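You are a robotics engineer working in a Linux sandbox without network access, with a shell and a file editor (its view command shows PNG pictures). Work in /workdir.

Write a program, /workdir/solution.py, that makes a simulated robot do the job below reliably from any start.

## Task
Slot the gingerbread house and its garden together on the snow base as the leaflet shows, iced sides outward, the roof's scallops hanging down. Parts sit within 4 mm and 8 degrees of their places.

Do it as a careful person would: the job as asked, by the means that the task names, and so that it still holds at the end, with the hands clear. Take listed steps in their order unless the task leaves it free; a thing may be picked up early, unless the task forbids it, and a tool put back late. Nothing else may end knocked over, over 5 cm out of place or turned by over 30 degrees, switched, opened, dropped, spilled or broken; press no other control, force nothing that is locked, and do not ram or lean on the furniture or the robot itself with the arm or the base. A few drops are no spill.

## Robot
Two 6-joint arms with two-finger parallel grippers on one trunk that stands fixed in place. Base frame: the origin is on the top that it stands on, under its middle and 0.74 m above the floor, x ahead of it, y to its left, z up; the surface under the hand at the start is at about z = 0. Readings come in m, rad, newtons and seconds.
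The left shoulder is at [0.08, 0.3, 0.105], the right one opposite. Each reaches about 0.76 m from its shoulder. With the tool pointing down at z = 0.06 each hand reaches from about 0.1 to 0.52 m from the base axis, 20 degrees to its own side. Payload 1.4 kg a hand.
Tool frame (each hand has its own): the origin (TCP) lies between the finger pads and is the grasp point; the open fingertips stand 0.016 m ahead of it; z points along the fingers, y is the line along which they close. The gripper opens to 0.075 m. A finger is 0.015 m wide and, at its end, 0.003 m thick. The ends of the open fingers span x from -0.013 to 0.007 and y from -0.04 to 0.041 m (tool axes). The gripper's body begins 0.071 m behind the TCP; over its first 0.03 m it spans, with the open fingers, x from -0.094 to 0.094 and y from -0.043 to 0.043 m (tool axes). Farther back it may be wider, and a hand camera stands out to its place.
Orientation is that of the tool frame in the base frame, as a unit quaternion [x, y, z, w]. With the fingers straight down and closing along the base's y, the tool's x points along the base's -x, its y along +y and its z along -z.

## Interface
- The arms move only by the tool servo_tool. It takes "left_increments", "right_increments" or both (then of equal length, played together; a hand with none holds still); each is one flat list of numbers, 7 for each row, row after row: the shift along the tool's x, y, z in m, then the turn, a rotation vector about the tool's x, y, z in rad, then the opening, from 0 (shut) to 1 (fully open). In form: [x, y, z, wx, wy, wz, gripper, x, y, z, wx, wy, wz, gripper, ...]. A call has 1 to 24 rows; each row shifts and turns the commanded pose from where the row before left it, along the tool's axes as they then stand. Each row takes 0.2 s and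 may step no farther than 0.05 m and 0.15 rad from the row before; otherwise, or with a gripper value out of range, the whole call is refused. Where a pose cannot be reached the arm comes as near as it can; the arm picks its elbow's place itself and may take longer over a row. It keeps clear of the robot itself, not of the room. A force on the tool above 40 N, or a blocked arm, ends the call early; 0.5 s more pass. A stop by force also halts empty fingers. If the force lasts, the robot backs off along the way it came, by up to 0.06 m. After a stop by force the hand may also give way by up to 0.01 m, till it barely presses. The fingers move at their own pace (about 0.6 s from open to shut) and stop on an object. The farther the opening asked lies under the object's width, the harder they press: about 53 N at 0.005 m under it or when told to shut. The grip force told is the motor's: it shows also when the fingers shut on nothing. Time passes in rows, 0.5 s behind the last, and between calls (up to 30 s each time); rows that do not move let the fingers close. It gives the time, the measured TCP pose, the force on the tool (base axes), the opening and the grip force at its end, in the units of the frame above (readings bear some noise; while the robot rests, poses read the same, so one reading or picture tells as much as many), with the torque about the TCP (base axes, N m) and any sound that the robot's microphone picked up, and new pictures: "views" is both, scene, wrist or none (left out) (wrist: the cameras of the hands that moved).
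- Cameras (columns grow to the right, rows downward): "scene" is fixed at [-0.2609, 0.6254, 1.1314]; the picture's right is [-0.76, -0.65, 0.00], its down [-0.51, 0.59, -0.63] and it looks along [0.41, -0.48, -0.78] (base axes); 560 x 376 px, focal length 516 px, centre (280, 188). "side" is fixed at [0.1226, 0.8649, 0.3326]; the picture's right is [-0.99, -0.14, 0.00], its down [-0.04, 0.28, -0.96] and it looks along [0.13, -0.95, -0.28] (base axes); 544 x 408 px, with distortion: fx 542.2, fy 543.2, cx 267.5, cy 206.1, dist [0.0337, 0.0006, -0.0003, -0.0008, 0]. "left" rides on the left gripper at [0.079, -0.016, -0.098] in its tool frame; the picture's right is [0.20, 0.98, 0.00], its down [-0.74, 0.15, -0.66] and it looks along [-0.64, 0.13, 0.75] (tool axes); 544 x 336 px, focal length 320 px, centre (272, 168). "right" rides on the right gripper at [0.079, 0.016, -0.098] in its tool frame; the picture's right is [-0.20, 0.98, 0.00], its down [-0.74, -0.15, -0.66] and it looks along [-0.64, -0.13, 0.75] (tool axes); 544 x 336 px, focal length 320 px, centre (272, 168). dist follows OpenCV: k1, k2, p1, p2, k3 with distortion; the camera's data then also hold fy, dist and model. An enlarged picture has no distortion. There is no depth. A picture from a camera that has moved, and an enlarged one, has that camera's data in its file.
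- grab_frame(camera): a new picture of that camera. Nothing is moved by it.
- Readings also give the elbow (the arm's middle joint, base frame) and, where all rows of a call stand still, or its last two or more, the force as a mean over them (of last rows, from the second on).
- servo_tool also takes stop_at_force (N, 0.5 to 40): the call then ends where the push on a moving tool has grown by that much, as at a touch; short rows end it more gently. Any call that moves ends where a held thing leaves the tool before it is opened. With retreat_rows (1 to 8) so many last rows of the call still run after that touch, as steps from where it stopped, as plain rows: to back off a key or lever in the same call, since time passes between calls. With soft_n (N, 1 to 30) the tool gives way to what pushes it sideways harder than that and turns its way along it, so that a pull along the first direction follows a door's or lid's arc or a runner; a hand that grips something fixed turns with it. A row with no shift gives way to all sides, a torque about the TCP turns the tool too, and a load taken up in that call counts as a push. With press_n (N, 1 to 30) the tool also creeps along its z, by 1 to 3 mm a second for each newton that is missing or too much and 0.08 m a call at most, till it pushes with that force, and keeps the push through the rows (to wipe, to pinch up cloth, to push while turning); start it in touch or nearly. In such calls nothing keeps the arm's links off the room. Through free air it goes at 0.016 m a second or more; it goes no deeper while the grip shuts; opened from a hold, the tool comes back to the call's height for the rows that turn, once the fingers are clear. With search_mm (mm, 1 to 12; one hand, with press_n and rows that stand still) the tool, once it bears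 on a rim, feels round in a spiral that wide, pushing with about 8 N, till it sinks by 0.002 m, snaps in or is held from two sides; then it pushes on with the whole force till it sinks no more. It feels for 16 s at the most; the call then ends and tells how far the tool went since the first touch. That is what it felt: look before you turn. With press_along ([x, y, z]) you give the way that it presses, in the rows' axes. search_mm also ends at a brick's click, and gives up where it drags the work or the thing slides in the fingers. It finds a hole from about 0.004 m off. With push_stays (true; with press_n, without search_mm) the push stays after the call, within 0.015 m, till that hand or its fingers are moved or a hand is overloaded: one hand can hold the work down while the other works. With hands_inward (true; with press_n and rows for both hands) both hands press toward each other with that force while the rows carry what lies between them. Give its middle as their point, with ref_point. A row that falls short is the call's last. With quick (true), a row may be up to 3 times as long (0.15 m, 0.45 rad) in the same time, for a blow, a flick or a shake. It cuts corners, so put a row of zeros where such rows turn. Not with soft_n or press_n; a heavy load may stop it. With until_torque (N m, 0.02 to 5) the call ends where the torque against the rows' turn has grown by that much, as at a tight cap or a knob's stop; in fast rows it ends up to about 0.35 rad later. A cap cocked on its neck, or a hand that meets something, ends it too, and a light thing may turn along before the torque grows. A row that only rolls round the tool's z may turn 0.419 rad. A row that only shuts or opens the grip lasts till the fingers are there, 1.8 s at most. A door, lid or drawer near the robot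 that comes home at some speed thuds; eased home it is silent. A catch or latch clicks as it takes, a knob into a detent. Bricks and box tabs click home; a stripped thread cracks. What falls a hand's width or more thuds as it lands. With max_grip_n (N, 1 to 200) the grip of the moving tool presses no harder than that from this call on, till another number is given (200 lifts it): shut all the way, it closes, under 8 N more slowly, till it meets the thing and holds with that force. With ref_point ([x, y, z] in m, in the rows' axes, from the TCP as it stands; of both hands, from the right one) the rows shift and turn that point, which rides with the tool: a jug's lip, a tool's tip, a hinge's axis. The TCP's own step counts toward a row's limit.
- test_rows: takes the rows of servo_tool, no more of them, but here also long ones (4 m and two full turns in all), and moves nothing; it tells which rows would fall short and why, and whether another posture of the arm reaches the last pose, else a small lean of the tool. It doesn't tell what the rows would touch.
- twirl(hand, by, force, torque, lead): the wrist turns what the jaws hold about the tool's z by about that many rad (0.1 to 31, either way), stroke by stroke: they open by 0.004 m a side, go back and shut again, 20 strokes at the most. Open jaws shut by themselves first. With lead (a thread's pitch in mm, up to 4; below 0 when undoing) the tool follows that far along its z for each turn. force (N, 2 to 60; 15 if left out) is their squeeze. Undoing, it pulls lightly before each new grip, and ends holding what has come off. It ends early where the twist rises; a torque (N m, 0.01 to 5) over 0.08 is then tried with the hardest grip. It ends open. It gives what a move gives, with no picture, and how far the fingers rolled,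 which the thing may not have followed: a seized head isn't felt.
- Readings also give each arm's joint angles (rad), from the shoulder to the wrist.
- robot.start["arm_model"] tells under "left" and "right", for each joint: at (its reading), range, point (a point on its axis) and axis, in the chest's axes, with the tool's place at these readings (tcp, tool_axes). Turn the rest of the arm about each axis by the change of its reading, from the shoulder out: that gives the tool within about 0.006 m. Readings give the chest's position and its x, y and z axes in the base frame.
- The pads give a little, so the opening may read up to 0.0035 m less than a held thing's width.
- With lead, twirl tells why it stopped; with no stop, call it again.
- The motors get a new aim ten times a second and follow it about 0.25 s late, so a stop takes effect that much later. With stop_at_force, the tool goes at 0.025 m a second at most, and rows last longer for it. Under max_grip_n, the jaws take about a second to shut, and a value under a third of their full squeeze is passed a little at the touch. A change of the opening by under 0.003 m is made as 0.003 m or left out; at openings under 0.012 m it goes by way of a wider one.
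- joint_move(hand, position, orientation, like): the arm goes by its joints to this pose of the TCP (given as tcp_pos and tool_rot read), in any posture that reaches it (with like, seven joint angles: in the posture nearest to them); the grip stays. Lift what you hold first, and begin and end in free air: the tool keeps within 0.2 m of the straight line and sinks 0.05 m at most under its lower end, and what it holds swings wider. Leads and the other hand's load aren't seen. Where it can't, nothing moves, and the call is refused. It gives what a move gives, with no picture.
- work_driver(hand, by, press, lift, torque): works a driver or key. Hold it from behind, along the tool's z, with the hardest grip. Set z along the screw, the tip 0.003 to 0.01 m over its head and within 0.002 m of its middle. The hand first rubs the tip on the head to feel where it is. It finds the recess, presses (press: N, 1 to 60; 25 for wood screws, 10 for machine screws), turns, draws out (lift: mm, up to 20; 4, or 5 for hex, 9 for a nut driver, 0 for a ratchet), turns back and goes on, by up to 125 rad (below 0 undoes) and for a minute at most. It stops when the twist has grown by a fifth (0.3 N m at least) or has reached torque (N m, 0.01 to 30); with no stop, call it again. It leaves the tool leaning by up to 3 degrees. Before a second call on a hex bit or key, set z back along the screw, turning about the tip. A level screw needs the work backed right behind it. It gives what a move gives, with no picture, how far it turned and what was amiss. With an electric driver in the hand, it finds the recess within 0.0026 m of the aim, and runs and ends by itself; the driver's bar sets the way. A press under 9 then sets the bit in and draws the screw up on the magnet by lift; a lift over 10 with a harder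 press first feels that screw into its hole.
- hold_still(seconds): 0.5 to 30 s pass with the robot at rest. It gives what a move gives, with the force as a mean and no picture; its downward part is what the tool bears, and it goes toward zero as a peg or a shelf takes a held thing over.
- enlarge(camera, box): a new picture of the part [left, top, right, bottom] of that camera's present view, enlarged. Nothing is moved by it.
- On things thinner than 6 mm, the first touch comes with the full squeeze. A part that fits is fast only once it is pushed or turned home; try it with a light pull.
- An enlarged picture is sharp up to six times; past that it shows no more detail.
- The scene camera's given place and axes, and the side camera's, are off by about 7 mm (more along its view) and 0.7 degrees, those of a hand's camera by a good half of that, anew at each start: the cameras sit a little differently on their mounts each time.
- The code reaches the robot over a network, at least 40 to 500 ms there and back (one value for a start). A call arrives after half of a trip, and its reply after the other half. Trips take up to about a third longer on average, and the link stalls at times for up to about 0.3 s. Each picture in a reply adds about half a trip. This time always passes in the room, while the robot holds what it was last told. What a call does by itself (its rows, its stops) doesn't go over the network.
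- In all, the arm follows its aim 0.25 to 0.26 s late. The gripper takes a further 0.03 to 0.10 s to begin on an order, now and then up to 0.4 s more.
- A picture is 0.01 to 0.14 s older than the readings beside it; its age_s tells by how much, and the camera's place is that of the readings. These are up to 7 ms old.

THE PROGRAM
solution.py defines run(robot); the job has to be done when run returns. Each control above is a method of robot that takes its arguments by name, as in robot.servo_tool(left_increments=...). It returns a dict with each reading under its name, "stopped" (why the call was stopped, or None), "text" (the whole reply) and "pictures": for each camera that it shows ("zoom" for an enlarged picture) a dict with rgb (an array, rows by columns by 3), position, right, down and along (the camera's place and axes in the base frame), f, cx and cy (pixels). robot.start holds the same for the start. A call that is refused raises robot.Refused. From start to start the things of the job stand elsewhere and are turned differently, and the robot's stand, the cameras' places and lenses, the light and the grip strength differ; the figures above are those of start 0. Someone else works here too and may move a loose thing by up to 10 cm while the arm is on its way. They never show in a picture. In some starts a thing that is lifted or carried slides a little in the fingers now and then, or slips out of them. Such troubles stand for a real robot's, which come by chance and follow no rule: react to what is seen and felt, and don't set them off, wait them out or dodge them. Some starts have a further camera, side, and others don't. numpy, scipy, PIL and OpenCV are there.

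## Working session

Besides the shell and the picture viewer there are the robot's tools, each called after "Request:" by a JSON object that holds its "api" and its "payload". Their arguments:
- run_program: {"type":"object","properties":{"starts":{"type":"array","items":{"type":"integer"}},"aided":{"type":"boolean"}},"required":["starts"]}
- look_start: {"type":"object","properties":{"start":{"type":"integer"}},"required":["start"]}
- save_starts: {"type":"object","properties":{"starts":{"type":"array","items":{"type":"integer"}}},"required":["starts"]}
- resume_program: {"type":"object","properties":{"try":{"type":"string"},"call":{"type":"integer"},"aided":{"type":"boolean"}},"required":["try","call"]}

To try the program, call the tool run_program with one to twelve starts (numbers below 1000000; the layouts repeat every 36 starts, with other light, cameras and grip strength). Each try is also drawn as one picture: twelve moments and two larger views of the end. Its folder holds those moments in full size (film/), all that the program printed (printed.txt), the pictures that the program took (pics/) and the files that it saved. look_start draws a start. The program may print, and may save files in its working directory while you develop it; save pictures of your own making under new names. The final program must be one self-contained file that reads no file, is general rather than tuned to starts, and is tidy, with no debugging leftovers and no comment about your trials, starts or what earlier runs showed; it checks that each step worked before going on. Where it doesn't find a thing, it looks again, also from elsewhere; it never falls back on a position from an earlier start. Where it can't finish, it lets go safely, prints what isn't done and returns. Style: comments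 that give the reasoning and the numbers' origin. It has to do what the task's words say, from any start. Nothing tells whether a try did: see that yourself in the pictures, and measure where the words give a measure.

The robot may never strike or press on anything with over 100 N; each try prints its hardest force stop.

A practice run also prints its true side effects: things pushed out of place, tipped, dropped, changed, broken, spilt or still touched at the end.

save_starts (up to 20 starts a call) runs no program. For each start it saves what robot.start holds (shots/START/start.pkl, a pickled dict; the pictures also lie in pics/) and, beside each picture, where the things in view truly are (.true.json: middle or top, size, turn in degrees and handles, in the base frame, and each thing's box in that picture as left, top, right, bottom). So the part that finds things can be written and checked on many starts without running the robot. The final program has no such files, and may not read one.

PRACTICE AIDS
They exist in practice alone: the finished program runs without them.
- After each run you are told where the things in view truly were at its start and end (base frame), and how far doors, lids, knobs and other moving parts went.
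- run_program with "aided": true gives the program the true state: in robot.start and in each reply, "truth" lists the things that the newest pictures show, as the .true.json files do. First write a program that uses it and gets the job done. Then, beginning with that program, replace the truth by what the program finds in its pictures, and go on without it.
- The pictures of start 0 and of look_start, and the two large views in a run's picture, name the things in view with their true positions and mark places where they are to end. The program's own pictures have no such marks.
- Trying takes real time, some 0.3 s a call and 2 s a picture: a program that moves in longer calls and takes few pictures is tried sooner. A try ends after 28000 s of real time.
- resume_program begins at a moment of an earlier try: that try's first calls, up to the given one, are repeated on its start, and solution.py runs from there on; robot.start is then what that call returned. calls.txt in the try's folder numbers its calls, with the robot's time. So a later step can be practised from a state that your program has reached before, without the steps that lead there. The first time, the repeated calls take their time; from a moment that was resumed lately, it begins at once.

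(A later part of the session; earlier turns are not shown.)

```bash
cd /workdir/dev; sed -n 280,521p job.py
```

```text
        views = self.pictures(arm, np.vstack([move(T, SKINS[part.name]) for T in (part.T, place.goal())]))
        focus = Tie(part, arm.body, arm.seat, [slip, 0.0003, slip, 0.004, 20 * slip, 0.004], inv(arm.seat))
        share = self.fit(views, focus, place.ties(), arm if touching else None, turn(1, np.array([-0.5, 0.5])))
        if share < SEEN and not arm.holds():
            raise Lost(part)
        return share

    def bring(self, leg, place, again):
        """Carries the held part over its place and brings the other hand's camera to watch from the side.
        If the part shows badly from there, or this is done `again`, chance picks another side."""
        arm, goal, skin = leg.arm, place.goal(), SKINS[place.kind]
        tool = goal @ inv(arm.seat)
        blockers = self.needs(arm, [tool, arm.withdrawn(tool, leg.back)])
        with suppress(Stopped):
            self.park(arm.partner, blockers)
        self.travel(arm, arm.joints(shift(0, 0, place.rise) @ tool))
        sight = goal[:3, 3] - (tool @ arm.eye)[:3, 3]
        aside = np.array([sight[1], -sight[0], 0]) / np.hypot(*sight[:2])
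        # To be seen: the part's foot as it enters, and the lower end of its body, which the fingers may hide.
        points = [move(shift(0, 0, height) @ goal, skin[skin[:, 2] < top])
                  for height, top in ((place.entry + 0.004, 0.001), (place.rise, 0.03))]
        points = np.vstack([group[::len(group) // 10 + 1] for group in points])
        for chance in (0.4 * again, 0.4, 0.6):
            facings = np.array([aside, -aside]) + (0, 0, 0.6) + RANDOM.uniform(-1, 1, (2, 3)) * chance + (0, 0, chance)
            self.watch(arm.partner, points, facings, blockers)
            if self.look(arm, place, 0.002) > 0.4:
                return

    @staticmethod
    def misses(arm, place):
        """How far the tips of the held part are beside their places, and how far above them."""
        tips = TIPS[place.kind]
        x, y, z = (move(arm.tool() @ arm.seat, tips) - move(place.goal(), tips)).T
        return np.hypot(x, y), z

    @staticmethod
    def above(arm, place, height):
        """The tool's pose that holds the part at this height over its place."""
        return shift(0, 0, height) @ place.goal() @ inv(arm.seat)

    def insert(self, arm, place):
        """Gets the held part into its slot. It won't slide in from the rim, so a miss means a new aim."""
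        entry = place.entry
        for _ in range(4):
            with suppress(Stopped):
                hover = self.above(arm, place, entry + 0.007)
                arm.slide(hover)
                arm.settle(hover, arm.seat[:3, 3], 0.002, 3)
                arm.relax()
                for _ in range(2):
                    self.look(arm, place)
                    arm.align(self.above(arm, place, entry), move(arm.seat, TIPS[place.kind]), 0.0004)
                arm.dip(self.misses(arm, place)[1].max() - max(entry - 0.006, -0.001), arm.seat[:3, 3])
                self.look(arm, place, touching=True)
                aside, heights = self.misses(arm, place)
                # Being lower than the rim proves the aim. Without a slot, the aim itself has to be seen.
                entered = heights.max() < max(entry - 0.0015, place.near) and (entry or aside.max() < 0.0017)
                if entered and (entry < MESH or self.mesh(arm, place)) and self.lower(arm, place):
                    return True
        arm.slide(self.above(arm, place, place.rise))
        return False

    def mesh(self, arm, place):
        """A gable has to find the walls' slots once more, half way down. There is no room for a run-up in there,
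        so the aim is mended by nudges."""
        point = move(arm.seat, (0, 0, 0.016))
        for _ in range(4):
            arm.slide(self.above(arm, place, MESH + 0.007), 0.002)
            self.look(arm, place, touching=True)
            arm.settle(self.above(arm, place, max(self.misses(arm, place)[1].mean(), MESH + 0.003)), point, 0.0008)
            arm.dip(self.misses(arm, place)[1].max() - MESH + 0.008, point)
            self.look(arm, place, touching=True)
            if self.misses(arm, place)[1].max() < MESH - 0.004:
                return True
        return False

    def lower(self, arm, place):
        """Takes the part nearly home, in stages that are too short to press hard if it catches."""
        if place.kind == 'stick':  # it has room to lean in its hole, and jams there unless it is pressed home
            arm.dip(self.misses(arm, place)[1].max() + 0.003, arm.seat[:3, 3])
            self.look(arm, place, touching=True)
        last = np.inf
        while (heights := self.misses(arm, place)[1]).max() > place.near:
            if heights.max() > last - 0.001:
                return False
            last = heights.max()
            arm.slide(self.above(arm, place, max(heights.min() - 0.011, 0.001)), 0.002)
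            self.look(arm, place, touching=True)
        return True

    def deliver(self, leg):
        """Puts the held part in its place. If that fails it goes back where it came from, or to a rest."""
        arm, part = leg.arm, leg.part
        symmetries = GRASPS[part.name].symmetries
        for count, place in enumerate((leg.place, leg.place, leg.origin, leg.origin, *self.rests(part)[:3])):
            with suppress(Stopped):
                costs = grasp_costs(arm, place.goal() @ symmetries @ inv(arm.seat), leg.back, leg.opening, place,
                                    self.fixtures(arm, part), strict=False)
                if np.isfinite(costs.min()):
                    arm.seat = arm.seat @ inv(symmetries[costs.argmin()])
                    self.bring(leg, place, count > 0)
                    if self.insert(arm, place):
                        return place
        # The last resort is to lower it till it nearly touches whatever is below.
        poses = shift(np.outer(np.arange(0, 0.4, 0.002), (0, 0, -1))) @ arm.tool()
        q = arm.joints(poses)
        q = q[np.cumprod(slack(q) > 0) > 0]
        arm.slide(poses[np.cumprod(clearance(arm, q[1:], arm.opening, self.obstacles(arm), arm.load()) > 0.001).sum()])
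        raise Stopped('the part could not be put anywhere')

    def carry(self, leg):
        """Carries out a leg, and tells where the part was put."""
        with self.holding(leg):
            self.lift(leg)
            place = self.deliver(leg)
        leg.part.T = place.goal()
        return place

    def inspect(self, arm, place):
        """Sees where a part has come to rest, with both cameras as they stand, and from closer if that isn't convincing."""
        part = place.part
        share = self.fit(self.pictures(arm, move(part.T, SKINS[part.name])), Tie(part, None, part.T, SEATED), place.ties())
        for seen in [place] + place.carriers:
            seen.seen = seen.part.T
        if share < SEEN or not place.holds(part):
            self.confirm(place)

    def confirm(self, place):
        """Takes a second opinion. A part that was felt to go in counts as placed unless the pictures speak against it."""
        part, self.snapshots = place.part, []
        self.study(part.name, part.T)
        part.T = place.goal() if place.holds(part) else part.T
        focus = Tie(part, None, part.T, SEATED, shift(part.shape.middle))
        upsets = inv(part.T @ focus.about) @ place.goal() @ ASKEW.get(part.name, np.zeros((0, 4, 4))) @ focus.about
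        if self.polish(focus, self.snapshots, upsets) > SEEN:
            place.seen = part.T
            place.part = part if place.holds(part) else None
        elif self.likeness(part, self.snapshots) < -0.05:
            place.part = None
            raise Lost(part)
        else:
            part.T = place.seen = place.goal()

    @contextmanager
    def trying(self, step):
        """Tells of a step that fails, and lets the work go on."""
        try:
            yield
        except Lost as lost:
            part, self.snapshots = lost.args[0], []
            print(f'{step}: the {part.name} is not where it should be')
            self.lost.append(part)
        except (Stopped, self.robot.Refused, ValueError) as trouble:  # the last comes from a fit that breaks down
            print(f'{step}: {trouble}')

    def fill(self, place):
        """A place takes one to three legs if all goes well; the others are for what goes wrong."""
        failed, enough = place.failed, len(place.failed) + 5
        for _ in range(8):
            with self.trying(place.name):
                leg = self.next_leg(place)
                if not leg:
                    print(f'{place.name}: no part was found that a hand can take there')
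                    return
                leg.blame = min(len(failed), 1)  # a single failure may be bad luck
                failed.append(leg)
                end = self.carry(leg)
                if end is place:
                    place.part, place.seen = leg.part, leg.part.T
                    self.inspect(leg.arm, place)
                elif end is leg.place:
                    failed.pop()
            if place.part or len(failed) >= enough:
                return

    def review(self):
        """Looks at the work from all round, since a later step may have upset an earlier one."""
        self.snapshots = []
        corners = np.array([(0.24, -0.05, 0.03), (0.24, 0.1, 0.03), (0.45, 0.025, 0.16)])
        for arm in self.arms.values():
            self.make_room(arm)
            for facing in ((-1, 0.4 * SIDE[arm.hand], 1), (0.1, SIDE[arm.hand], 0.9)):
                self.snapshot(arm, corners, [facing], (0.27, 0.4))
        overview = self.snapshots
        for place in self.places:
            if part := place.part:
                with self.trying(place.name):
                    share = self.polish(Tie(part, None, part.T, NUDGED), overview)
                    if not place.holds(part) or share < SEEN and self.likeness(part, overview) < -0.05:
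                        self.confirm(place)
                    place.seen = part.T

    def straighten(self, place):
        """The gables have play in the walls, and stay leaning once their load is off their feet. The ridge, gripped
        where it is and drawn back along its length, takes them along. Tells whether that was called for."""
        ridge = place.part
        # The rest of the task's 4 mm is left for the error of the fit and for the sweets' play in their rings.
        if not ridge or abs((ridge.T - place.T)[0, 3]) < 0.0015:
            return False
        leg = self.plan(ridge, Place(place.name, place.kind, place.T, 0))[1]
        if not leg:
            raise NoWay('no hand can get at the ridge')
        with self.holding(leg):
            upright = shift((place.T - ridge.T)[0, 3], 0, 0) @ leg.arm.tool()
            leg.arm.slide(upright, 0.001)
            leg.arm.settle(upright, np.zeros(3), 0.001, 3)
        for rider in self.places:
            if rider.part and place in rider.carriers:
                rider.part.T = rider.goal()
        return True

    def is_open(self, place):
        """Whether a place is empty, all that it needs is there, and nothing has been built on it."""
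        built_on = any(other.part and place in other.needs for other in self.places)
        return not place.part and not built_on and all(need.part for need in place.needs)

    def build(self):
        self.wake()
        with self.trying('survey'):
            self.survey()
        ridge, = (place for place in self.places if place.kind == 'ridge')
        for rounds_left in (3, 2, 1, 0):
            for place in self.places:
                if self.is_open(place):
                    self.fill(place)
            with self.trying('review'):
                self.review()
                if rounds_left and self.straighten(ridge):
                    continue
                if not any(map(self.is_open, self.places)):
                    return


def run(robot):
    builder = Builder(robot)
    with builder.trying('start'):
        builder.build()
        for arm in builder.arms.values():
            with builder.trying('parking'):
                builder.park(arm)
    undone = [place.name for place in builder.places if not (place.part and place.holds(place.part, place.T))]
    print('Not done: ' + ', '.join(undone) if undone else 'The house and its garden stand.')
```

```bash
cd /workdir/dev; cat arm.py
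```

```text
from model import *
from contextlib import contextmanager, suppress
#--
# ---------------------------------------------------------------------------------------------------------------
# The robot's body, as balls (x, y, z, radius in mm) that were sized from its outline in pictures.
# ---------------------------------------------------------------------------------------------------------------
LINK_BALLS = np.array([(0, 0, 0, -60, 55), (0, 10, 0, 0, 55)] + [(1, 0, 0, z, 45) for z in (50, 105, 160, 215)]
                      + [(2, 0, 0, 0, 58), (2, 45, 0, 50, 52)] + [(2, x, 0, 60, 42) for x in (100, 150, 200)]
                      + [(3, 0, 0, 0, 48), (3, 35, 0, -30, 45), (3, 68, 0, -74, 44), (4, 0, 0, 0, 44)])


def gripper_balls(hand, opening):
    """The gripper in the tool's frame. The fingers are points on their skin, no farther apart than a part is thick."""
    balls = [(x, y, -83, 25) for x in (-78, -45, -12) for y in (-23, 0, 23)] + [(-44, 0, -135, 36), (-82, 0, -106, 19)]
    balls += [(89, -18 * SIDE[hand], -107, 25)] + [(x, -0.2 * x * SIDE[hand], x / 5 - 130, 14) for x in (0, 20, 40, 60)]
    for z in (16, 11, 5, -2, -10, -19, -29, -40, -52, -64):
        x0, x1, y0, y1 = (np.interp(z, FINGER[:, 0], FINGER[:, k]) for k in range(1, 5))
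        for x in np.linspace(x0, x1, int((x1 - x0) / 13) + 2):
            for y in (y0, np.interp(x, (x0, x1), (0.6 * y1, y1))):
                balls += [(x, side * (y + opening * 500), z, 0) for side in (1, -1)]
    return np.array(balls, float) / 1000


def gripper_shape(opening):
    """What the gripper hides in a picture."""
    shape = Shape().box(-97, 10, -50, 50, -100, -64, 'unknown').box(-75, -13, -31, 31, -165, -100, 'unknown')
    for side, finger_shape in FINGERS.items():
        for quad in finger_shape.quads:
            shape.face(quad * 1000 + (0, side * opening * 500, 0), 'unknown')
    return shape.done()


LINK_SHAPES = {1: Shape().box(-35, 35, -38, 38, -40, 290, 'unknown').done(),
               2: Shape().box(-40, 250, -35, 35, 0, 95, 'unknown').done(),
               3: Shape().box(-38, 90, -38, 38, -105, 38, 'unknown').done(),
               6: Shape().box(82, 108, -30, 30, -130, -104, 'unknown').box(-15, 85, -18, 18, -135, -115, 'unknown').done()}


class Stopped(Exception):
    """A move or a step did not go as planned."""


class NoWay(Stopped):
    """A move was not begun, since there is no room for it."""


class Arm:
    """Moves one arm by its joints and knows where its tool truly is.

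    The readings miss the true pose by several degrees. Offsets of the joints, their flex under the arm's weight, their
    play, and offsets of the base and the tool explain that to about 0.4 mm; every picture refines these numbers."""

    # A joint comes to rest this far (rad) short of its command, give or take 0.003, and farther for each N m that it bears.
    FRICTION, DRAG = np.array([(7, 6.3, 16.5, 12.5, 12.5, 11), (0, 1.9, 0, 5.5, 0, 0)]) / 1000
    PLAY = 0.003
    # Rows: joint offset (rad), flex (rad per N m), play (rad), base, tool, and the tool's rest in this posture (m, rad).
    GUESS = np.array([[0] * 6, [0, 0.7, 0, 6, 15, 0], [-3, -0.6, -0.4, -0.6, -1, -0.7], [0] * 6, [0] * 6, [0] * 6]) / 1000
    DOUBT = np.array([[20, 25, 25, 50, 50, 35], [0, 1, 1, 5, 12, 0], [1, 0.5, 0.5, 0.5, 0.8, 0.8],
                      [12, 12, 5, 15, 15, 15], [1, 1, 1, 6, 6, 6], [0.5, 0.5, 0.5, 2.5, 2.5, 2.5]]) / 1000
    SCATTER = np.diag([0.0003] * 3 + [0.0013] * 3) ** 2
    # Link, mass (kg) and its place: rough figures, since flex is learnt per N m of them.
    MASSES = ((1, 1.3, (0, 0, 0.132)), (2, 1.0, (0.12, 0, 0.05)), (3, 0.85, (0, 0, -0.06)), (5, 0.75, (-0.005, 0, -0.07)))

    def __init__(self, robot, hand):
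        self.robot, self.hand, self.stand = robot, hand, np.eye(4)
        self.errors, self.covariance = self.GUESS.copy(), np.diag(self.DOUBT.ravel() ** 2)
        self.eye, self.lens = camera_mount(hand), robot.start['pictures'][hand]
        self.heading, self.play = np.zeros(6), np.zeros(6)
        self.grip, self.q, self.partner = 1.0, None, None
        self.held = self.seat = None  # the part in the hand, and its pose in the tool's frame
        self.read(robot.start)
        self.command, self.order, self.run_up = self.measured, self.q, np.array([0, 0, 0, 12, 24, 17]) / 1000
        self.body = Thing(hand, gripper_shape(self.opening), self.tool(), rough=True)

    def read(self, reply):
        """The joint angles are told in steps of 0.1 degrees; the places of tool and elbow (0.1 mm) refine them."""
        hand = self.hand
        q = np.delete(reply[hand + '_joint angles'], 2)
        self.measured = pose(Rot.from_quat(reply[hand + '_tool_rot']).as_matrix(), reply[hand + '_tcp_pos'])
        frames = links(hand, q)
        axes, origins = joint_axes(hand, frames), frames[:, :3, 3]
        J = np.vstack([np.cross(axes, origins[6] - origins[:6]).T * 8, axes.T,
                       np.cross(axes, origins[2] - origins[:6]).T * (8, 8, 0, 0, 0, 0), np.eye(6)])
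        miss = np.r_[(self.measured[:3, 3] - origins[6]) * 8, twist(self.measured @ inv(frames[6]))[3:],
                     (reply[hand + '_elbow'] - origins[2]) * 8, np.zeros(6)]
        q = q + np.linalg.lstsq(J, miss, rcond=None)[0]
        if self.q is not None:
            self.play = np.clip(self.play + (q - self.q) / self.PLAY, -1, 1)
        self.q, self.opening, self.force = q, reply[hand + '_opening'], np.array(reply[hand + '_wrist_force'])
        self.squeeze = reply[hand + '_finger_force']

    def weight_torques(self, q):
        frames = links(self.hand, q)
        axes, torques = joint_axes(self.hand, frames), np.zeros(6)
        for link, mass, place in self.MASSES:
            lever = move(frames[link], place) - frames[:link + 1, :3, 3]
            torques[:link + 1] += 9.81 * mass * (axes[:link + 1, 1] * lever[:, 0] - axes[:link + 1, 0] * lever[:, 1])
        return torques

    def friction(self, q):
        return self.FRICTION + self.DRAG * np.abs(self.weight_torques(q))

    def frames(self, q):
        """The true frames of joints and tool in the kit's frame, good enough for planning."""
        offset, flex, _, base, tool, local = self.errors
        frames = self.stand @ screw(base) @ links(self.hand, q + offset + flex * self.weight_torques(self.q))
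        frames[..., 6, :, :] = frames[..., 6, :, :] @ screw(tool + local)
        return frames

    def tool(self, errors=None):
        """The tool's true pose now."""
        offset, flex, play, base, tool, local = self.errors if errors is None else errors
        true = self.q + offset + flex * self.weight_torques(self.q) + play * self.play
        return self.stand @ screw(base) @ links(self.hand, true)[6] @ screw(tool + local)

    def joints(self, T):
        """The readings at which the tool is truly at T, leaving the play aside."""
        offset, flex, _, base, tool, local = self.errors
        q = inverse_kinematics(self.hand, inv(self.stand @ screw(base)) @ T @ inv(screw(tool + local))) - offset
        return q - flex * self.weight_torques(q if q.ndim == 1 and np.isfinite(q).all() else self.q)

    def withdrawn(self, T, distance):
        """The tool drawn straight back from T. Where the wrist would near its stop, the tool leans outward as it goes."""
        T = T @ shift(np.multiply.outer(distance, (0, 0, -1)))
        q = self.joints(T)
        lean = 0.75 * np.clip(np.nan_to_num(q[..., 3], nan=np.pi) - HIGH[3] + 0.2, 0, 0.4)
        azimuth = turn(2, -SIDE[self.hand] * q[..., 0])
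        return about(T[..., :3, 3], azimuth @ turn(1, -lean) @ inv(azimuth)) @ T

    def doubt(self):
        """The covariance of the tool's pose, and how that pose depends on the errors."""
        back = inv(self.tool())
        H = np.array([twist(back @ self.tool(self.errors + step.reshape(6, 6))) for step in np.eye(36) * 1e-5]).T / 1e-5
        return H @ self.covariance @ H.T + self.SCATTER, H

    def learn(self, T, covariance):
        """Takes in the tool's pose as a fit found it, which began from tool() and doubt()."""
        before, H = self.doubt()
        gain = self.covariance @ H.T @ np.linalg.inv(before)
        self.errors = self.errors + (gain @ twist(inv(self.tool()) @ T)).reshape(6, 6)
        self.covariance = self.covariance - gain @ (before - covariance) @ gain.T

    def forget(self):
        """What was left over in the last posture tells nothing of the next; the rest may have drifted a little."""
        self.errors[5] = self.covariance[30:] = self.covariance[:, 30:] = 0
        self.covariance += np.diag((self.DOUBT * np.c_[[0.004] * 5 + [1]]).ravel() ** 2)

    def balls(self, q, opening, sway=0.0):
        """Middles and radii of the balls that make up the arm at these joint angles, with room for the hand to `sway` (rad)."""
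        frames, gripper = self.frames(q), gripper_balls(self.hand, opening)
        gripper[:, 3] -= sway * np.minimum(gripper[:, 2], 0)
        frame = frames[..., LINK_BALLS[:, 0], :, :]
        arm = (frame[..., :3, :3] @ LINK_BALLS[:, 1:4, None])[..., 0] / 1000 + frame[..., :3, 3]
        middles = np.concatenate([arm, move(frames[..., 6, :, :], gripper[:, :3])], -2)
        return middles, np.r_[LINK_BALLS[:, 4] / 1000, gripper[:, 3]]

    def holds(self):
        """Whether something is between the closed fingers. Shut on nothing, they would show a force too."""
        return self.squeeze > 0.6 and self.opening > 0.004

    def load(self):
        """Points on what the hand holds, in the tool's frame."""
        return move(self.seat, SKINS[self.held.name]) if self.held else None

    def send(self, commands, **options):
        """Plays commanded joint angles, one a row. The robot rounds increments to 4 places, so that is done here too."""
        if np.isnan(commands).any():
            raise NoWay('out of reach')
        rows = []
        for q in commands:
            target = links(self.hand, np.clip(q, LOW + 0.01, HIGH - 0.01))[6]
            step = twist(inv(self.command) @ target)
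            count = int(max(np.linalg.norm(step[:3]) / 0.048, np.linalg.norm(step[3:]) / 0.145)) + 1  # within a row's limits
            for T in between(self.command, target, count):
                row = twist(inv(self.command) @ T).round(4)
                self.command = self.command @ screw(row)
                rows.append([*row, self.grip])
        self.order = np.array(commands[-1])
        self.play_rows(rows, **options)

    def play_rows(self, rows, **options):
        for k in range(0, len(rows), 24):
            reply = self.robot.servo_tool(**{self.hand + '_increments': np.ravel(rows[k:k + 24]).tolist()}, **options)
            self.hear(reply)
            if reply['stopped'] or 'out of reach' in reply['text']:
                self.command, self.order = self.measured, self.q
                self.relax()
                raise Stopped(reply['stopped'] or 'out of reach')

    def hear(self, reply):
        """Both arms take in every reply, since the idle one creeps."""
        self.read(reply)
        self.partner.read(reply)

    def follow(self, path):
        """Leads the joints along a path, each command ahead of its joint by the friction."""
        commands, last, friction = [], self.q, self.friction(path[-1])
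        if np.abs(path[-1] - last).max() > 0.25:
            self.forget()
        for q in path:
            self.heading = np.where(np.abs(q - last) > 0.0003, np.sign(q - last), self.heading)
            self.play = np.clip(self.play + (q - last) / self.PLAY, -1, 1)
            commands.append(q + friction * self.heading)
            last = q
        self.q = last
        self.send(commands)

    def slide(self, T, step=0.004):
        """Moves the tool on a straight line, by about `step` a row."""
        way = twist(inv(self.tool()) @ T)
        count = int(max(np.linalg.norm(way[:3]), 0.15 * np.linalg.norm(way[3:])) / step) + 1
        self.trace(between(self.tool(), T, count))

    def trace(self, poses):
        path = np.array([self.joints(T) for T in poses])
        if slack(path).min() < 0:
            raise NoWay('out of reach')
        way = np.diff(np.vstack([self.q + self.errors[2] * self.play, path]), axis=0)
        play, steps = self.play, []
        for q, step in zip(path, way):
            play = np.where(np.abs(step) > 0.0015, np.sign(step), play)
            steps.append(q - self.errors[2] * play)
        self.follow(steps)

    def settle(self, T, point, within=0.001, tries=6):
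        """Nudges the joints till `point` (in the tool's frame) and the tool's axes are where T puts them.
        A joint that is right is left slack; one that sticks gets a little more each time."""
        extra = np.zeros(6)
        for k in range(tries + 1):
            miss = twist(inv(self.tool() @ shift(point)) @ T @ shift(point))
            error = self.joints(T) - self.q - self.errors[2] * self.play
            if k == tries or (np.linalg.norm(miss[:3]) < within and np.linalg.norm(miss[3:]) < 8 * within):
                return miss
            way = np.sign(error) * (np.abs(error) > 0.0012)
            before = self.q
            nudge = error - self.errors[2] * (way - self.play) + way * (self.friction(self.q) + extra)
            self.send([self.q + nudge * np.abs(way)])
            extra = np.where((way * (self.q - before) < 0.6 * np.abs(error)) & (way != 0), extra + 0.002, 0)

    def wrist_plan(self, T, points):
        """For `points` (in the tool's frame) to come where T puts them: the turns of the shoulder and the three wrist
        joints, how far each of those moves the points sideways, and the sideways miss if only the shoulder turns."""
        frames, now = self.frames(self.q), move(self.tool(), points)
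        J = np.cross(joint_axes(self.hand, frames)[:, None], now - frames[:6, None, :3, 3])[[1, 3, 4, 5]]
        miss = move(T, points) - now
        A, b = (np.concatenate([x[..., :2].reshape(*x.shape[:-2], -1), 5 * x[..., 2].mean(-1)[..., None]], -1)
                for x in (J, miss))
        turns = np.linalg.solve(A @ A.T + 1e-4 * np.eye(4), A @ b)
        left = (miss - J[0] * miss[:, 2].mean() / J[0, :, 2].mean())[:, :2]
        return turns, np.abs(turns) * np.linalg.norm(J[..., :2], axis=2).max(1), np.linalg.norm(left, axis=1).max()

    def align(self, T, points, within, tries=10):
        """Aims the points at their places below. A joint can't take a small step, as it jumps once it breaks free.
        So the wrist joints that are off are drawn back and run up to their mark anew, while all others keep still."""
        for _ in range(tries):
            turns, effects, miss = self.wrist_plan(T, points)
            if miss < within:
                return
            joints = 3 + np.nonzero(effects[1:] >= min(0.6 * within, effects[1:].max()))[0]
            marks = (self.q + self.errors[2] * (self.play - 1))[joints] + turns[joints - 2]
            rows = np.tile(self.order, (5, 1))
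            rows[:, joints] = marks + np.outer((0, 0, 1, 1, 0), self.run_up[joints]) - np.outer((1, 1, 0, 0, 0), 0.032)
            self.send(rows)
            self.play[joints] = 1
            self.run_up[joints] = np.clip(self.run_up[joints] + 0.4 * (marks - self.q[joints]), 0.005, 0.03)

    def dip(self, depth, point):
        """Lowers a point of the tool (raises it, for a depth below 0) by the shoulder alone, which leaves the aim as it is."""
        frames = self.frames(self.q)
        lever = -np.cross(joint_axes(self.hand, frames)[1], move(frames[6], point) - frames[1, :3, 3])[2]
        rows = np.tile(self.order, (6, 1))
        rows[:, 1] = self.q[1] + (0.021 if depth > 0 else -0.027) + depth / lever * np.linspace(-0.25, 1, 6)
        self.send(rows)

    def relax(self):
        """Lets the joints go slack where they are. Close to itself the robot cuts rows short, at times without telling,
        and all later rows then lie off by as much. An order by pose, not by increments, puts that right."""
        here = links(self.hand, self.q)[6]
        with suppress(self.robot.Refused):
            self.hear(self.robot.joint_move(hand=self.hand, position=here[:3, 3].tolist(),
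                                            orientation=Rot.from_matrix(here[:3, :3]).as_quat().tolist(),
                                            like=np.insert(self.q, 2, 0).tolist()))
            self.command, self.order = here, self.q

    def open_to(self, width):
        clamped, self.grip = self.grip == 0, min(1.0, width / 0.075)
        self.send([self.q] * 3)
        if clamped:
            self.send([self.q] * 2, max_grip_n=200)

    def clamp(self, force):
        """Shuts the fingers on a hard thing with this force, which holds till they open."""
        self.grip = 0.0
        self.send([self.q] * 10, max_grip_n=force)

    def pinch(self, width, squeeze):
        """Closes to about `squeeze` under a thing's width and returns the force. The full grip would break gingerbread,
        and so may the first touch under max_grip_n. The fingers act as a spring of 5 N a mm. They go by whole mm from
        where they are, and squeeze hard if they stall short of what is asked, so no more than the width is asked for."""
        wanted = (width - squeeze) * 1000
        if wanted > 12:
            # An order of 2 mm is made as 3 mm, which leaves the last mm for the squeeze.
            self.open_to((wanted + 3) / 1000)
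            if self.opening * 1000 > wanted + 2.3 and self.squeeze < 1:
                self.open_to(self.opening - 0.0021)
        else:
            # At the narrow end they go by 2 mm, so the order is rounded down. A second row eases it, too little to move them.
            start = self.opening * 1000
            aim = 2 * (start + round(wanted / 2 - start))
            asked = (aim + 0.5, min(aim + 1.35, width * 1000 + 0.3))
            self.grip = asked[1] / 75
            # A row that stands still would wait for the fingers.
            self.play_rows([[0, 0, z, 0, 0, 0, mm / 75] for z, mm in zip((0.0002, -0.0002), asked)])
        return self.squeeze
```

```bash
cd /workdir/dev; cat vision.py
```

```text
from shape import *
#--
# ---------------------------------------------------------------------------------------------------------------
# Seeing: a model's edges are fitted to a picture's, and its colours are voted on.
# ---------------------------------------------------------------------------------------------------------------
SEEN = 0.45  # a fit is believed from this share of edges on; chance gives up to about 0.35


class Thing:
    """A shape at a pose in the kit's frame. A rough thing only hides others; its edges are not fitted."""

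    def __init__(self, name, shape, T=None, rough=False):
        self.name, self.shape, self.rough = name, shape, rough
        self.T = np.eye(4) if T is None else T


class View:
    """A picture. Its camera sits at `eye` on the thing `mount`."""

    def __init__(self, picture, mount, eye=np.eye(4)):
        self.mount, self.eye, self.rgb = mount, eye, picture['rgb']
        self.f, self.c = picture['f'], np.array([picture['cx'], picture['cy']]) - 0.5
        self.size = np.array(self.rgb.shape[1::-1])
        if picture.get('dist') is not None:
            lens = np.array([[self.f, 0, self.c[0]], [0, picture.get('fy', self.f), self.c[1]], [0, 0, 1]])
            plain = np.array([[self.f, 0, self.c[0]], [0, self.f, self.c[1]], [0, 0, 1]])
            self.rgb = cv2.undistort(self.rgb, lens, np.array(picture['dist']), None, plain)
        self.log = np.log(self.rgb.astype(np.float32) + 12)

    @property
    def T(self):
        return self.mount.T @ self.eye

    def fix(self):
        """Takes the camera off its mount, so that the picture stays good when the arm has gone on."""
        self.mount, self.eye = Thing('camera', None, self.T), np.eye(4)
        return self

    def project(self, points):
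        p = move(inv(self.T), points)
        return p[..., :2] / np.maximum(p[..., 2:], 1e-4) * self.f + self.c, p[..., 2]

    def rays(self, pixels):
        d = np.concatenate([(pixels - self.c) / self.f, np.ones_like(pixels[..., :1])], -1)
        return d @ self.T[:3, :3].T

    def sample(self, pixels, blur=0.0):
        image = cv2.GaussianBlur(self.log, (0, 0), blur) if blur else self.log
        return cv2.remap(image, pixels.astype(np.float32), None, cv2.INTER_LINEAR, borderMode=cv2.BORDER_REPLICATE)


def camera_pose(picture):
    return pose(Rot.from_matrix(np.array([picture['right'], picture['down'], picture['along']]).T).as_matrix(),
                picture['position'])


class Caster:
    """Tells for any pixels of a view which thing is seen there, how far off and in about what colour."""

    def __init__(self, view, things):
        self.view = view
        eye = inv(view.T)
        quads, colours, owners, unknown = [], [], [], []
        for k, thing in enumerate(things):
            shape = thing.shape
            up = shape.normals @ thing.T[2, :3]
            quads.append(move(eye @ thing.T, shape.quads))
            # The light comes from above: upright faces get about 0.6 of the brightness of level ones.
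            light = 0.6 + 0.4 * np.sqrt(np.maximum(up, 0)) + 0.15 * np.minimum(up, 0)
            colours.append(LOG_COLOUR[shape.materials] + np.log(light)[:, None])
            owners.append(np.full(len(up), k))
            unknown.append(shape.materials == UNKNOWN)
        q = np.concatenate(quads)
        normal = np.cross(q[:, 2] - q[:, 0], q[:, 3] - q[:, 1])
        offset = np.einsum('ij,ij->i', normal, q[:, 0])
        ahead = q[..., 2] > 1e-3
        px = q[..., :2] / np.maximum(q[..., 2:], 1e-3) * view.f + view.c
        low = np.where(ahead.all(1)[:, None], px.min(1), -1e9)
        high = np.where(ahead.all(1)[:, None], px.max(1), 1e9)
        keep = (offset < -1e-14) & ahead.any(1) & (high > -20).all(1) & (low < view.size + 20).all(1)
        q, self.low, self.high = q[keep], low[keep], high[keep]
        self.planes = np.concatenate([np.cross(np.roll(q, -1, 1), q), (normal[keep] / offset[keep, None])[:, None]], 1)
        self.colours = np.vstack([np.concatenate(colours)[keep], LOG_COLOUR[MATERIALS.index('table')]])
        self.owners = np.append(np.concatenate(owners)[keep], -1)
        self.unknown = np.append(np.concatenate(unknown)[keep], False)

    def cast(self, pixels):
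        """Face (-1 for none) and depth for each pixel. Pixels are taken tile by tile, with the faces near the tile."""
        flat = pixels.reshape(-1, 2)
        rays = np.c_[(flat - self.view.c) / self.view.f, np.ones(len(flat))]
        face, depth = np.full(len(flat), -1), np.full(len(flat), 9.0)
        tile = (np.floor(flat / 40) @ (1, 1000)).astype(int)
        order = np.argsort(tile, kind='stable')
        for group in np.split(order, np.nonzero(np.diff(tile[order]))[0] + 1) if len(flat) else []:
            near = np.nonzero((self.high >= flat[group].min(0)).all(1) & (self.low <= flat[group].max(0)).all(1))[0]
            if len(near):
                d = (self.planes[near].reshape(-1, 3) @ rays[group].T).reshape(len(near), 5, -1)
                nearness = np.where(d[:, :4].min(1) >= -1e-13, d[:, 4], 0)
                best, value = nearness.argmax(0), nearness.max(0)
                face[group] = np.where(value > 0, near[best], -1)
                depth[group] = 1 / np.maximum(value, 1 / 9)
        return face.reshape(pixels.shape[:-1]), depth.reshape(pixels.shape[:-1])


class Probes:
    """Points on the visible edges. Across each, the colours that the model predicts are slid along the picture's;
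    `score` holds how well they agree at each offset. Comparing logarithms less their mean drops light and colour cast."""
    STEP, HALF = 0.5, 7

    def __init__(self, view, things, reach, scale=1.0, dense=(), most=500):
        self.view, self.scale = view, scale
        caster = Caster(view, things)
        points, along, owner = self.edge_points(view, things, scale, dense)
        px, z = view.project(points)
        keep = (z > 0.02) & (px > 4 * scale).all(1) & (px < view.size - 1 - 4 * scale).all(1)
        points, along, owner, px, z = points[keep], along[keep], owner[keep], px[keep], z[keep]
        tangent = view.project(points + 1e-4 * along)[0] - px
        normal = tangent[:, ::-1] * (1, -1) / np.maximum(np.linalg.norm(tangent, axis=1), 1e-12)[:, None]
        depth = caster.cast(px[:, None] + normal[:, None] * np.array([-0.02, 0.02])[:, None])[1]
        seen = np.nonzero(depth.min(1) > z - 0.0012)[0]
        special = np.isin(owner[seen], [k for k, thing in enumerate(things) if thing in dense])
        seen = np.concatenate([part[np.linspace(0, len(part) - 1, min(most, len(part))).astype(int)]
                               for part in (seen[special], seen[~special])])
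        points, owner, px, normal = points[seen], owner[seen], px[seen], normal[seen]

        fine = (np.arange(-2 * self.HALF - 5, 2 * self.HALF + 5) + 0.5) * self.STEP * scale / 2
        faces = caster.cast(px[:, None] + normal[:, None] * fine[:, None])[0]
        blur = np.exp(-0.5 * ((fine - np.arange(-self.HALF, self.HALF + 1)[:, None] * self.STEP * scale) / (0.75 * scale)) ** 2)
        # Light is blurred before the camera's gamma of 2.2, so the brighter side of an edge spreads.
        template = np.log((blur / blur.sum(1)[:, None]) @ np.exp(2.2 * caster.colours[faces])) / 2.2
        template = self.emphasise(template - template.mean(1, keepdims=True))
        strength = np.sqrt((template ** 2).sum(2).mean(1))
        keep = (strength > 0.03) & ~caster.unknown[faces].any(1)
        self.owner, self.px, self.normal = owner[keep], px[keep], normal[keep]
        template, strength = template[keep], strength[keep]
        self.things = things
        self.local = points[keep]
        for k in np.unique(self.owner):
            self.local[self.owner == k] = move(inv(things[k].T), self.local[self.owner == k])

        self.count = int(np.ceil(reach / (self.STEP * scale)))
        self.offsets = np.arange(-self.count, self.count + 1) * self.STEP * scale
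        self.score = np.zeros((len(self.px), len(self.offsets)))
        if len(self.px):
            s = np.arange(-self.count - self.HALF, self.count + self.HALF + 1) * self.STEP * scale
            line = self.px[:, None] + self.normal[:, None] * s[:, None]
            aside = self.normal[:, None, ::-1] * (1, -1) * scale
            seen = sum(view.sample(line + k * aside, 0.5 * scale if scale > 1 else 0) for k in (-1, 0, 1)) / 3
            window = np.lib.stride_tricks.sliding_window_view(self.emphasise(seen), 2 * self.HALF + 1, axis=1)
            window = window - window.mean(3, keepdims=True)
            norms = [np.sqrt((part ** 2).sum(2).mean(1))[:, None] + 1e-9 for part in (template[..., :1], template[..., 1:])]
            products = np.einsum('ndcw,nwc->ndc', window, template) / window.shape[3]
            bright, hue = products[..., 0] / norms[0], products[..., 1:].sum(2) / norms[1]
            # A shadow may turn the step in brightness round. That is forgiven where the hue tells the sides apart, but
            # then the hue's step has to be there. An edge far fainter than the model's, or than the grain, counts little.
            hued = np.minimum(norms[1] / 0.15, 1)
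            energy = (window ** 2).sum(2).mean(2) - hued * np.minimum(bright, 0) ** 2 + (0.02 + 0.2 * strength[:, None]) ** 2
            self.score = np.hypot(np.maximum(bright, 0), np.maximum(hue, 0)) / np.sqrt(energy)
            self.score *= 1 - 0.6 * hued * np.clip(1 - 2 * hue / norms[1], 0, 1)

    @staticmethod
    def emphasise(log_rgb):
        """Brightness and two axes of hue. Shade changes brightness more than hue, so brightness gets half the weight."""
        return log_rgb @ np.array([[0.29, 0.71, 0.41], [0.29, 0, -0.82], [0.29, -0.71, 0.41]])

    @staticmethod
    def edge_points(view, things, scale, dense):
        points, along, owner = [np.zeros((0, 3))], [np.zeros((0, 3))], [np.zeros(0, int)]
        for k, thing in enumerate(things):
            shape = thing.shape
            if thing.rough or not len(shape.edges):
                continue
            sight = move(inv(thing.T), view.T[:3, 3]) - shape.edges.mean(1)
            distance = np.linalg.norm(sight, axis=1)
            facing = np.einsum('esk,ek->es', shape.sides, sight) / distance[:, None]
            flat = np.einsum('ek,ek->e', shape.sides[:, 0], shape.sides[:, 1]) > 0.999
            shown = np.choose(shape.kinds, [facing.max(1) > np.where(flat, 0.25, 0.01), facing.prod(1) < 0,
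                                            facing.min(1) > 0.2])
            a, d = shape.edges[shown, 0], np.diff(shape.edges[shown], axis=1)[:, 0]
            length = np.linalg.norm(np.cross(d, sight[shown]), axis=1) / distance[shown] ** 2 * view.f
            n = np.where(length > 2 * scale, np.ceil(length / ((3 if thing in dense else 6) * scale)), 0).astype(int)
            edge = np.repeat(np.arange(len(n)), n)
            share = (np.arange(n.sum()) - np.repeat(np.cumsum(n) - n, n) + 0.5) / n[edge]
            points.append(move(thing.T, a[edge] + share[:, None] * d[edge]))
            along.append(d[edge] / np.linalg.norm(d[edge], axis=1)[:, None] @ thing.T[:3, :3].T)
            owner.append(np.full(len(edge), k))
        return np.concatenate(points), np.concatenate(along), np.concatenate(owner)

    def linearise(self, free):
        """Where the points now lie along their lines, and how that changes with a small move of each free thing."""
        world = np.empty_like(self.local)
        for k in np.unique(self.owner):
            world[self.owner == k] = move(self.things[k].T, self.local[self.owner == k])
        view = self.view
        px, z = view.project(world)
        gradient = np.c_[self.normal * view.f, -np.einsum('ij,ij->i', self.normal, px - view.c)] / z[:, None]
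        gradient = gradient @ view.T[:3, :3].T
        J = np.zeros((len(px), 6 * len(free)))
        for k, thing in enumerate(free):
            rows = np.ones(len(px), bool) if thing is view.mount else \
                self.owner == (self.things.index(thing) if thing in self.things else -1)
            g = gradient[rows] @ thing.T[:3, :3] * (-1 if thing is view.mount else 1)
            J[rows, 6 * k:6 * k + 6] = np.c_[g, np.cross(move(inv(thing.T), world[rows]), g)]
        return np.einsum('ij,ij->i', self.normal, px - self.px), J

    def peaks(self, at, spread):
        """For each point the best match near `at`: its offset and its score."""
        s = self.score
        is_peak = np.zeros(s.shape, bool)
        is_peak[:, 1:-1] = (s[:, 1:-1] >= s[:, :-2]) & (s[:, 1:-1] > s[:, 2:])
        merit = is_peak * s ** 4 / (1 + ((self.offsets - at[:, None]) / spread) ** 2)
        best = np.clip(merit.argmax(1), 1, s.shape[1] - 2)
        rows = np.arange(len(s))
        a, b, c = s[rows, best - 1], s[rows, best], s[rows, best + 1]
        shift = np.clip(0.5 * (a - c) / np.minimum(a - 2 * b + c, -1e-9), -0.5, 0.5)
        return self.offsets[best] + shift * self.STEP * self.scale, b * is_peak[rows, best]


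class Tie:
    """What is known beforehand: `thing` lies at T in the frame of `base` (None: the kit's), give or take
    `spread` (m and rad, along and about the axes of the frame `about`, given in the thing's own)."""

    def __init__(self, thing, base, T, spread, about=np.eye(4)):
        self.thing, self.base, self.T, self.about = thing, base, T, about
        self.covariance = np.diag(np.square(spread)) if np.ndim(spread) == 1 else spread
        self.weight = np.linalg.inv(np.linalg.cholesky(self.covariance))

    def loosened(self, upset):
        """This tie with four times the spread, for a thing that has been moved by `upset`."""
        return Tie(self.thing, self.base, self.T @ upset, 16 * self.covariance, self.about)

    def linearise(self, free):
        expected = (self.T if self.base is None else self.base.T @ self.T) @ self.about
        frame = self.thing.T @ self.about
        J = np.zeros((6, 6 * len(free)))
        for k, thing in enumerate(free):
            if thing is self.thing or thing is self.base:
                J[:, 6 * k:6 * k + 6] = adjoint(inv(frame) @ thing.T) * (1 if thing is self.thing else -1)
        return self.weight @ twist(inv(expected) @ frame), self.weight @ J


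class Fit:
    """Moves the things and cameras that have ties till the model's edges lie on the pictures' edges.
    `scenes` pairs each view with the things that it may show."""

    def __init__(self, scenes, ties):
        self.scenes, self.ties, self.free = scenes, ties, [tie.thing for tie in ties]
        self.random = np.random.default_rng(0)
        self.probes, self.covariance = [], None

    def prior(self):
        terms = [tie.linearise(self.free) for tie in self.ties]
        return np.concatenate([t[0] for t in terms]), np.vstack([t[1] for t in terms])

    def step(self, change):
        for k, thing in enumerate(self.free):
            thing.T = thing.T @ screw(change[6 * k:6 * k + 6])

    def probe(self, reaches):
        self.probes = [Probes(view, things, max(reach, 5), max(1.0, reach / 12), self.free)
                       for (view, things), reach in zip(self.scenes, reaches)]

    def search(self, rounds=5, tries=600):
        """Draws poses from the prior and narrows in on those whose edges score best, to get past false minima."""
        r, P = self.prior()
        covariance = np.linalg.inv(P.T @ P)
        lines = [(p, *p.linearise(self.free)) for p in self.probes if len(p.px)]
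        mean = np.zeros(len(covariance))
        best = mean
        for k in range(rounds):
            draws = mean + self.random.standard_normal((tries, len(mean))) @ np.linalg.cholesky(covariance).T
            draws[0] = best
            total = -1.5 * ((r + draws @ P.T) ** 2).sum(1)
            for p, at, J in lines:
                width = max(1, 2 * (rounds - k) - 1)
                table = cv2.blur(cv2.dilate(p.score ** 4, np.ones((1, width))), (width, 1))
                index = np.clip(np.rint((at + draws @ J.T) / (p.STEP * p.scale)).astype(int) + p.count, 0, 2 * p.count)
                total += table[np.arange(len(at)), index].sum(1)
            elite = draws[np.argsort(-total)[:tries // 15]]
            best, mean = elite[0], elite.mean(0)
            covariance = 0.15 * covariance + np.cov(elite.T)
        self.step(best)

    def descend(self, spreads):
        for spread in spreads:
            r, P = self.prior()
            H, g = P.T @ P, P.T @ r
            for p in self.probes:
                if len(p.px):
                    at, J = p.linearise(self.free)
                    found, score = p.peaks(at, spread * p.scale)
                    # Neighbouring points share their errors, so each counts as good to a whole pixel only.
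                    w = score ** 4 / (1 + ((found - at) / (spread * p.scale)) ** 2) ** 2 / p.scale ** 2
                    H += J.T @ (J * w[:, None])
                    g += J.T @ (w * (at - found))
            self.covariance = np.linalg.inv(H)
            self.step(-self.covariance @ g)

    def run(self):
        """Goes from coarse to fine, beginning with as many pixels as the ties leave the edges free to be off."""
        self.probe(np.zeros(len(self.scenes)))
        P = self.prior()[1]
        covariance = np.linalg.inv(P.T @ P)
        slopes = [p.linearise(self.free)[1] for p in self.probes]
        reaches = np.array([np.percentile(np.sqrt(np.sum(J @ covariance * J, 1)), 90) if len(J) else 0 for J in slopes])
        reaches = np.minimum(2.5 * reaches, 60)
        while reaches.max() > 6:
            self.probe(reaches)
            self.search()
            self.descend((2.5, 2, 1.5, 1.2))
            reaches /= 2.5
            if reaches.max() <= 6:
                self.probe(reaches)
        self.descend((2, 1.5, 1, 0.8, 0.7, 0.7))
        return self

    def support(self, thing=None, view=None):
        """What share of the points in sight on the thing (None: on all that is not free) lies on an edge in the
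        pictures. Five more points count as misses, since a handful proves nothing."""
        good = [np.zeros(5)]
        for p in self.probes:
            if len(p.px) and view in (None, p.view):
                at = p.linearise([])[0]
                found, score = p.peaks(at, 1.0)
                mine = np.array([t is thing if thing else t not in self.free for t in p.things])[p.owner]
                good.append(((score > 0.65) & (np.abs(found - at) < 1.2))[mine])
        return np.concatenate(good).mean()

    def spread(self, thing):
        """The covariance of a free thing's pose."""
        k = 6 * self.free.index(thing)
        return self.covariance[k:k + 6, k:k + 6]


def fit_part(scenes, focus, ties=(), upsets=()):
    """A fit in which one part matters, whose tie is `focus`. If few of its edges are found, it is sought again farther
    afield, and then as if it had been turned by each of the `upsets`. That finds chance likenesses too, so it has to do
    clearly better."""
    things = [tie.thing for tie in (focus, *ties)]
    before, bar = [thing.T for thing in things], -1
    for k, upset in enumerate(focus.about @ np.array([np.eye(4), np.eye(4), *upsets]) @ inv(focus.about)):
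        for thing, T in zip(things, [before[0] @ upset, *before[1:]]):
            thing.T = T
        fit = Fit(scenes, [focus.loosened(upset) if k else focus, *ties]).run()
        share = fit.support(focus.thing)
        if share > bar:
            best_fit, best_share, poses = fit, share, [thing.T for thing in things]
            bar = share if k else max(SEEN, share + 0.15)
        if best_share > (0.4 if k == 1 else 0.55):
            break
    for thing, T in zip(things, poses):
        thing.T = T
    return best_fit, best_share


class Glance:
    """A picture beside what the model expects in it, to tell by colour what else is there. It works on every other pixel.
    The first of the things is the room. What lies beyond it, or has no known colour, is left out."""

    def __init__(self, view, things):
        self.view, caster = view, Caster(view, things)
        pixels = np.stack(np.meshgrid(*(np.arange(0.0, n - 1, 2) for n in view.size)), -1)
        faces, depth = caster.cast(pixels)
        hidden = cv2.dilate((caster.unknown[faces] | (faces < 0)).astype(np.uint8), np.ones((5, 5))) > 0
        self.depth = np.where(hidden, 0, depth)
        seen, self.expected = Probes.emphasise(view.sample(pixels, 0.7)), Probes.emphasise(caster.colours[faces])
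        # The kit, or the table where little of the kit shows, gives the light's brightness and cast.
        kit = ~hidden & (caster.owners[faces] > 0)
        known = kit if kit.mean() > 0.08 else ~hidden
        self.seen = seen - (np.median((seen - self.expected)[known], axis=0) if known.any() else 0)
        # The model may be a pixel or two off.
        self.misfit = np.min([self.distance(self.seen, np.roll(self.expected, (i, j), (0, 1)))
                              for i in (-1, 1) for j in (-1, 1)], 0)

    @staticmethod
    def distance(seen, colour):
        """A squared distance of colours. Shade and gloss change a colour's brightness and purity much, its hue little."""
        hue, brighter = colour[..., 1:] @ (1, 1j) + 1e-6, (seen - colour)[..., 0]
        off = (seen - colour)[..., 1:] @ (1, 1j) * np.abs(hue) / hue
        return ((brighter / np.where(brighter > 0, 0.45, 0.7)) ** 2 + (off.real / (0.13 + 0.12 * np.abs(hue))) ** 2
                + (off.imag / 0.06) ** 2)

    def votes(self, spots, poses):
        """For each pose of a shape's spots: the sum of votes (1: it looks like the shape, -1: like what else would be
        there) and their weight, which is about 1 for a shape in full view against another colour."""
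        points, normals, materials = spots
        world = move(poses, points)
        px, z = self.view.project(world)
        column, row = np.moveaxis(np.rint(np.clip(px, -2, self.view.size) / 2).astype(int), -1, 0)
        inside = (row >= 0) & (row < len(self.depth)) & (column >= 0) & (column < self.depth.shape[1]) & (z > 0.03)
        pixel = row * inside, column * inside
        sight = self.view.T[:3, 3] - world
        facing = (normals @ np.swapaxes(poses[..., :3, :3], -1, -2) * sight).sum(-1) / np.linalg.norm(sight, axis=-1)
        matt, glossy = (Probes.emphasise(np.log(0.8 * np.exp(LOG_COLOUR[materials]) + white)) for white in (0, 40))
        weight = 4 * np.maximum(facing, 0) * (inside & (z < self.depth[pixel] + 0.004))
        weight *= np.minimum(self.distance(self.expected[pixel], matt) / 3, 1)
        own = np.minimum(self.distance(self.seen[pixel], matt), self.distance(self.seen[pixel], glossy))
        return (weight * np.tanh((np.minimum(self.misfit[pixel], 9) - own) / 3)).mean(-1), weight.mean(-1)


def vote(glances, spots, poses):
    """The mean vote of several pictures. A vote of 0 counts with them, so that a glimpse doesn't decide."""
    votes, weight = np.sum([glance.votes(spots, poses) for glance in glances], 0)
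    return votes / (weight + 1)
```

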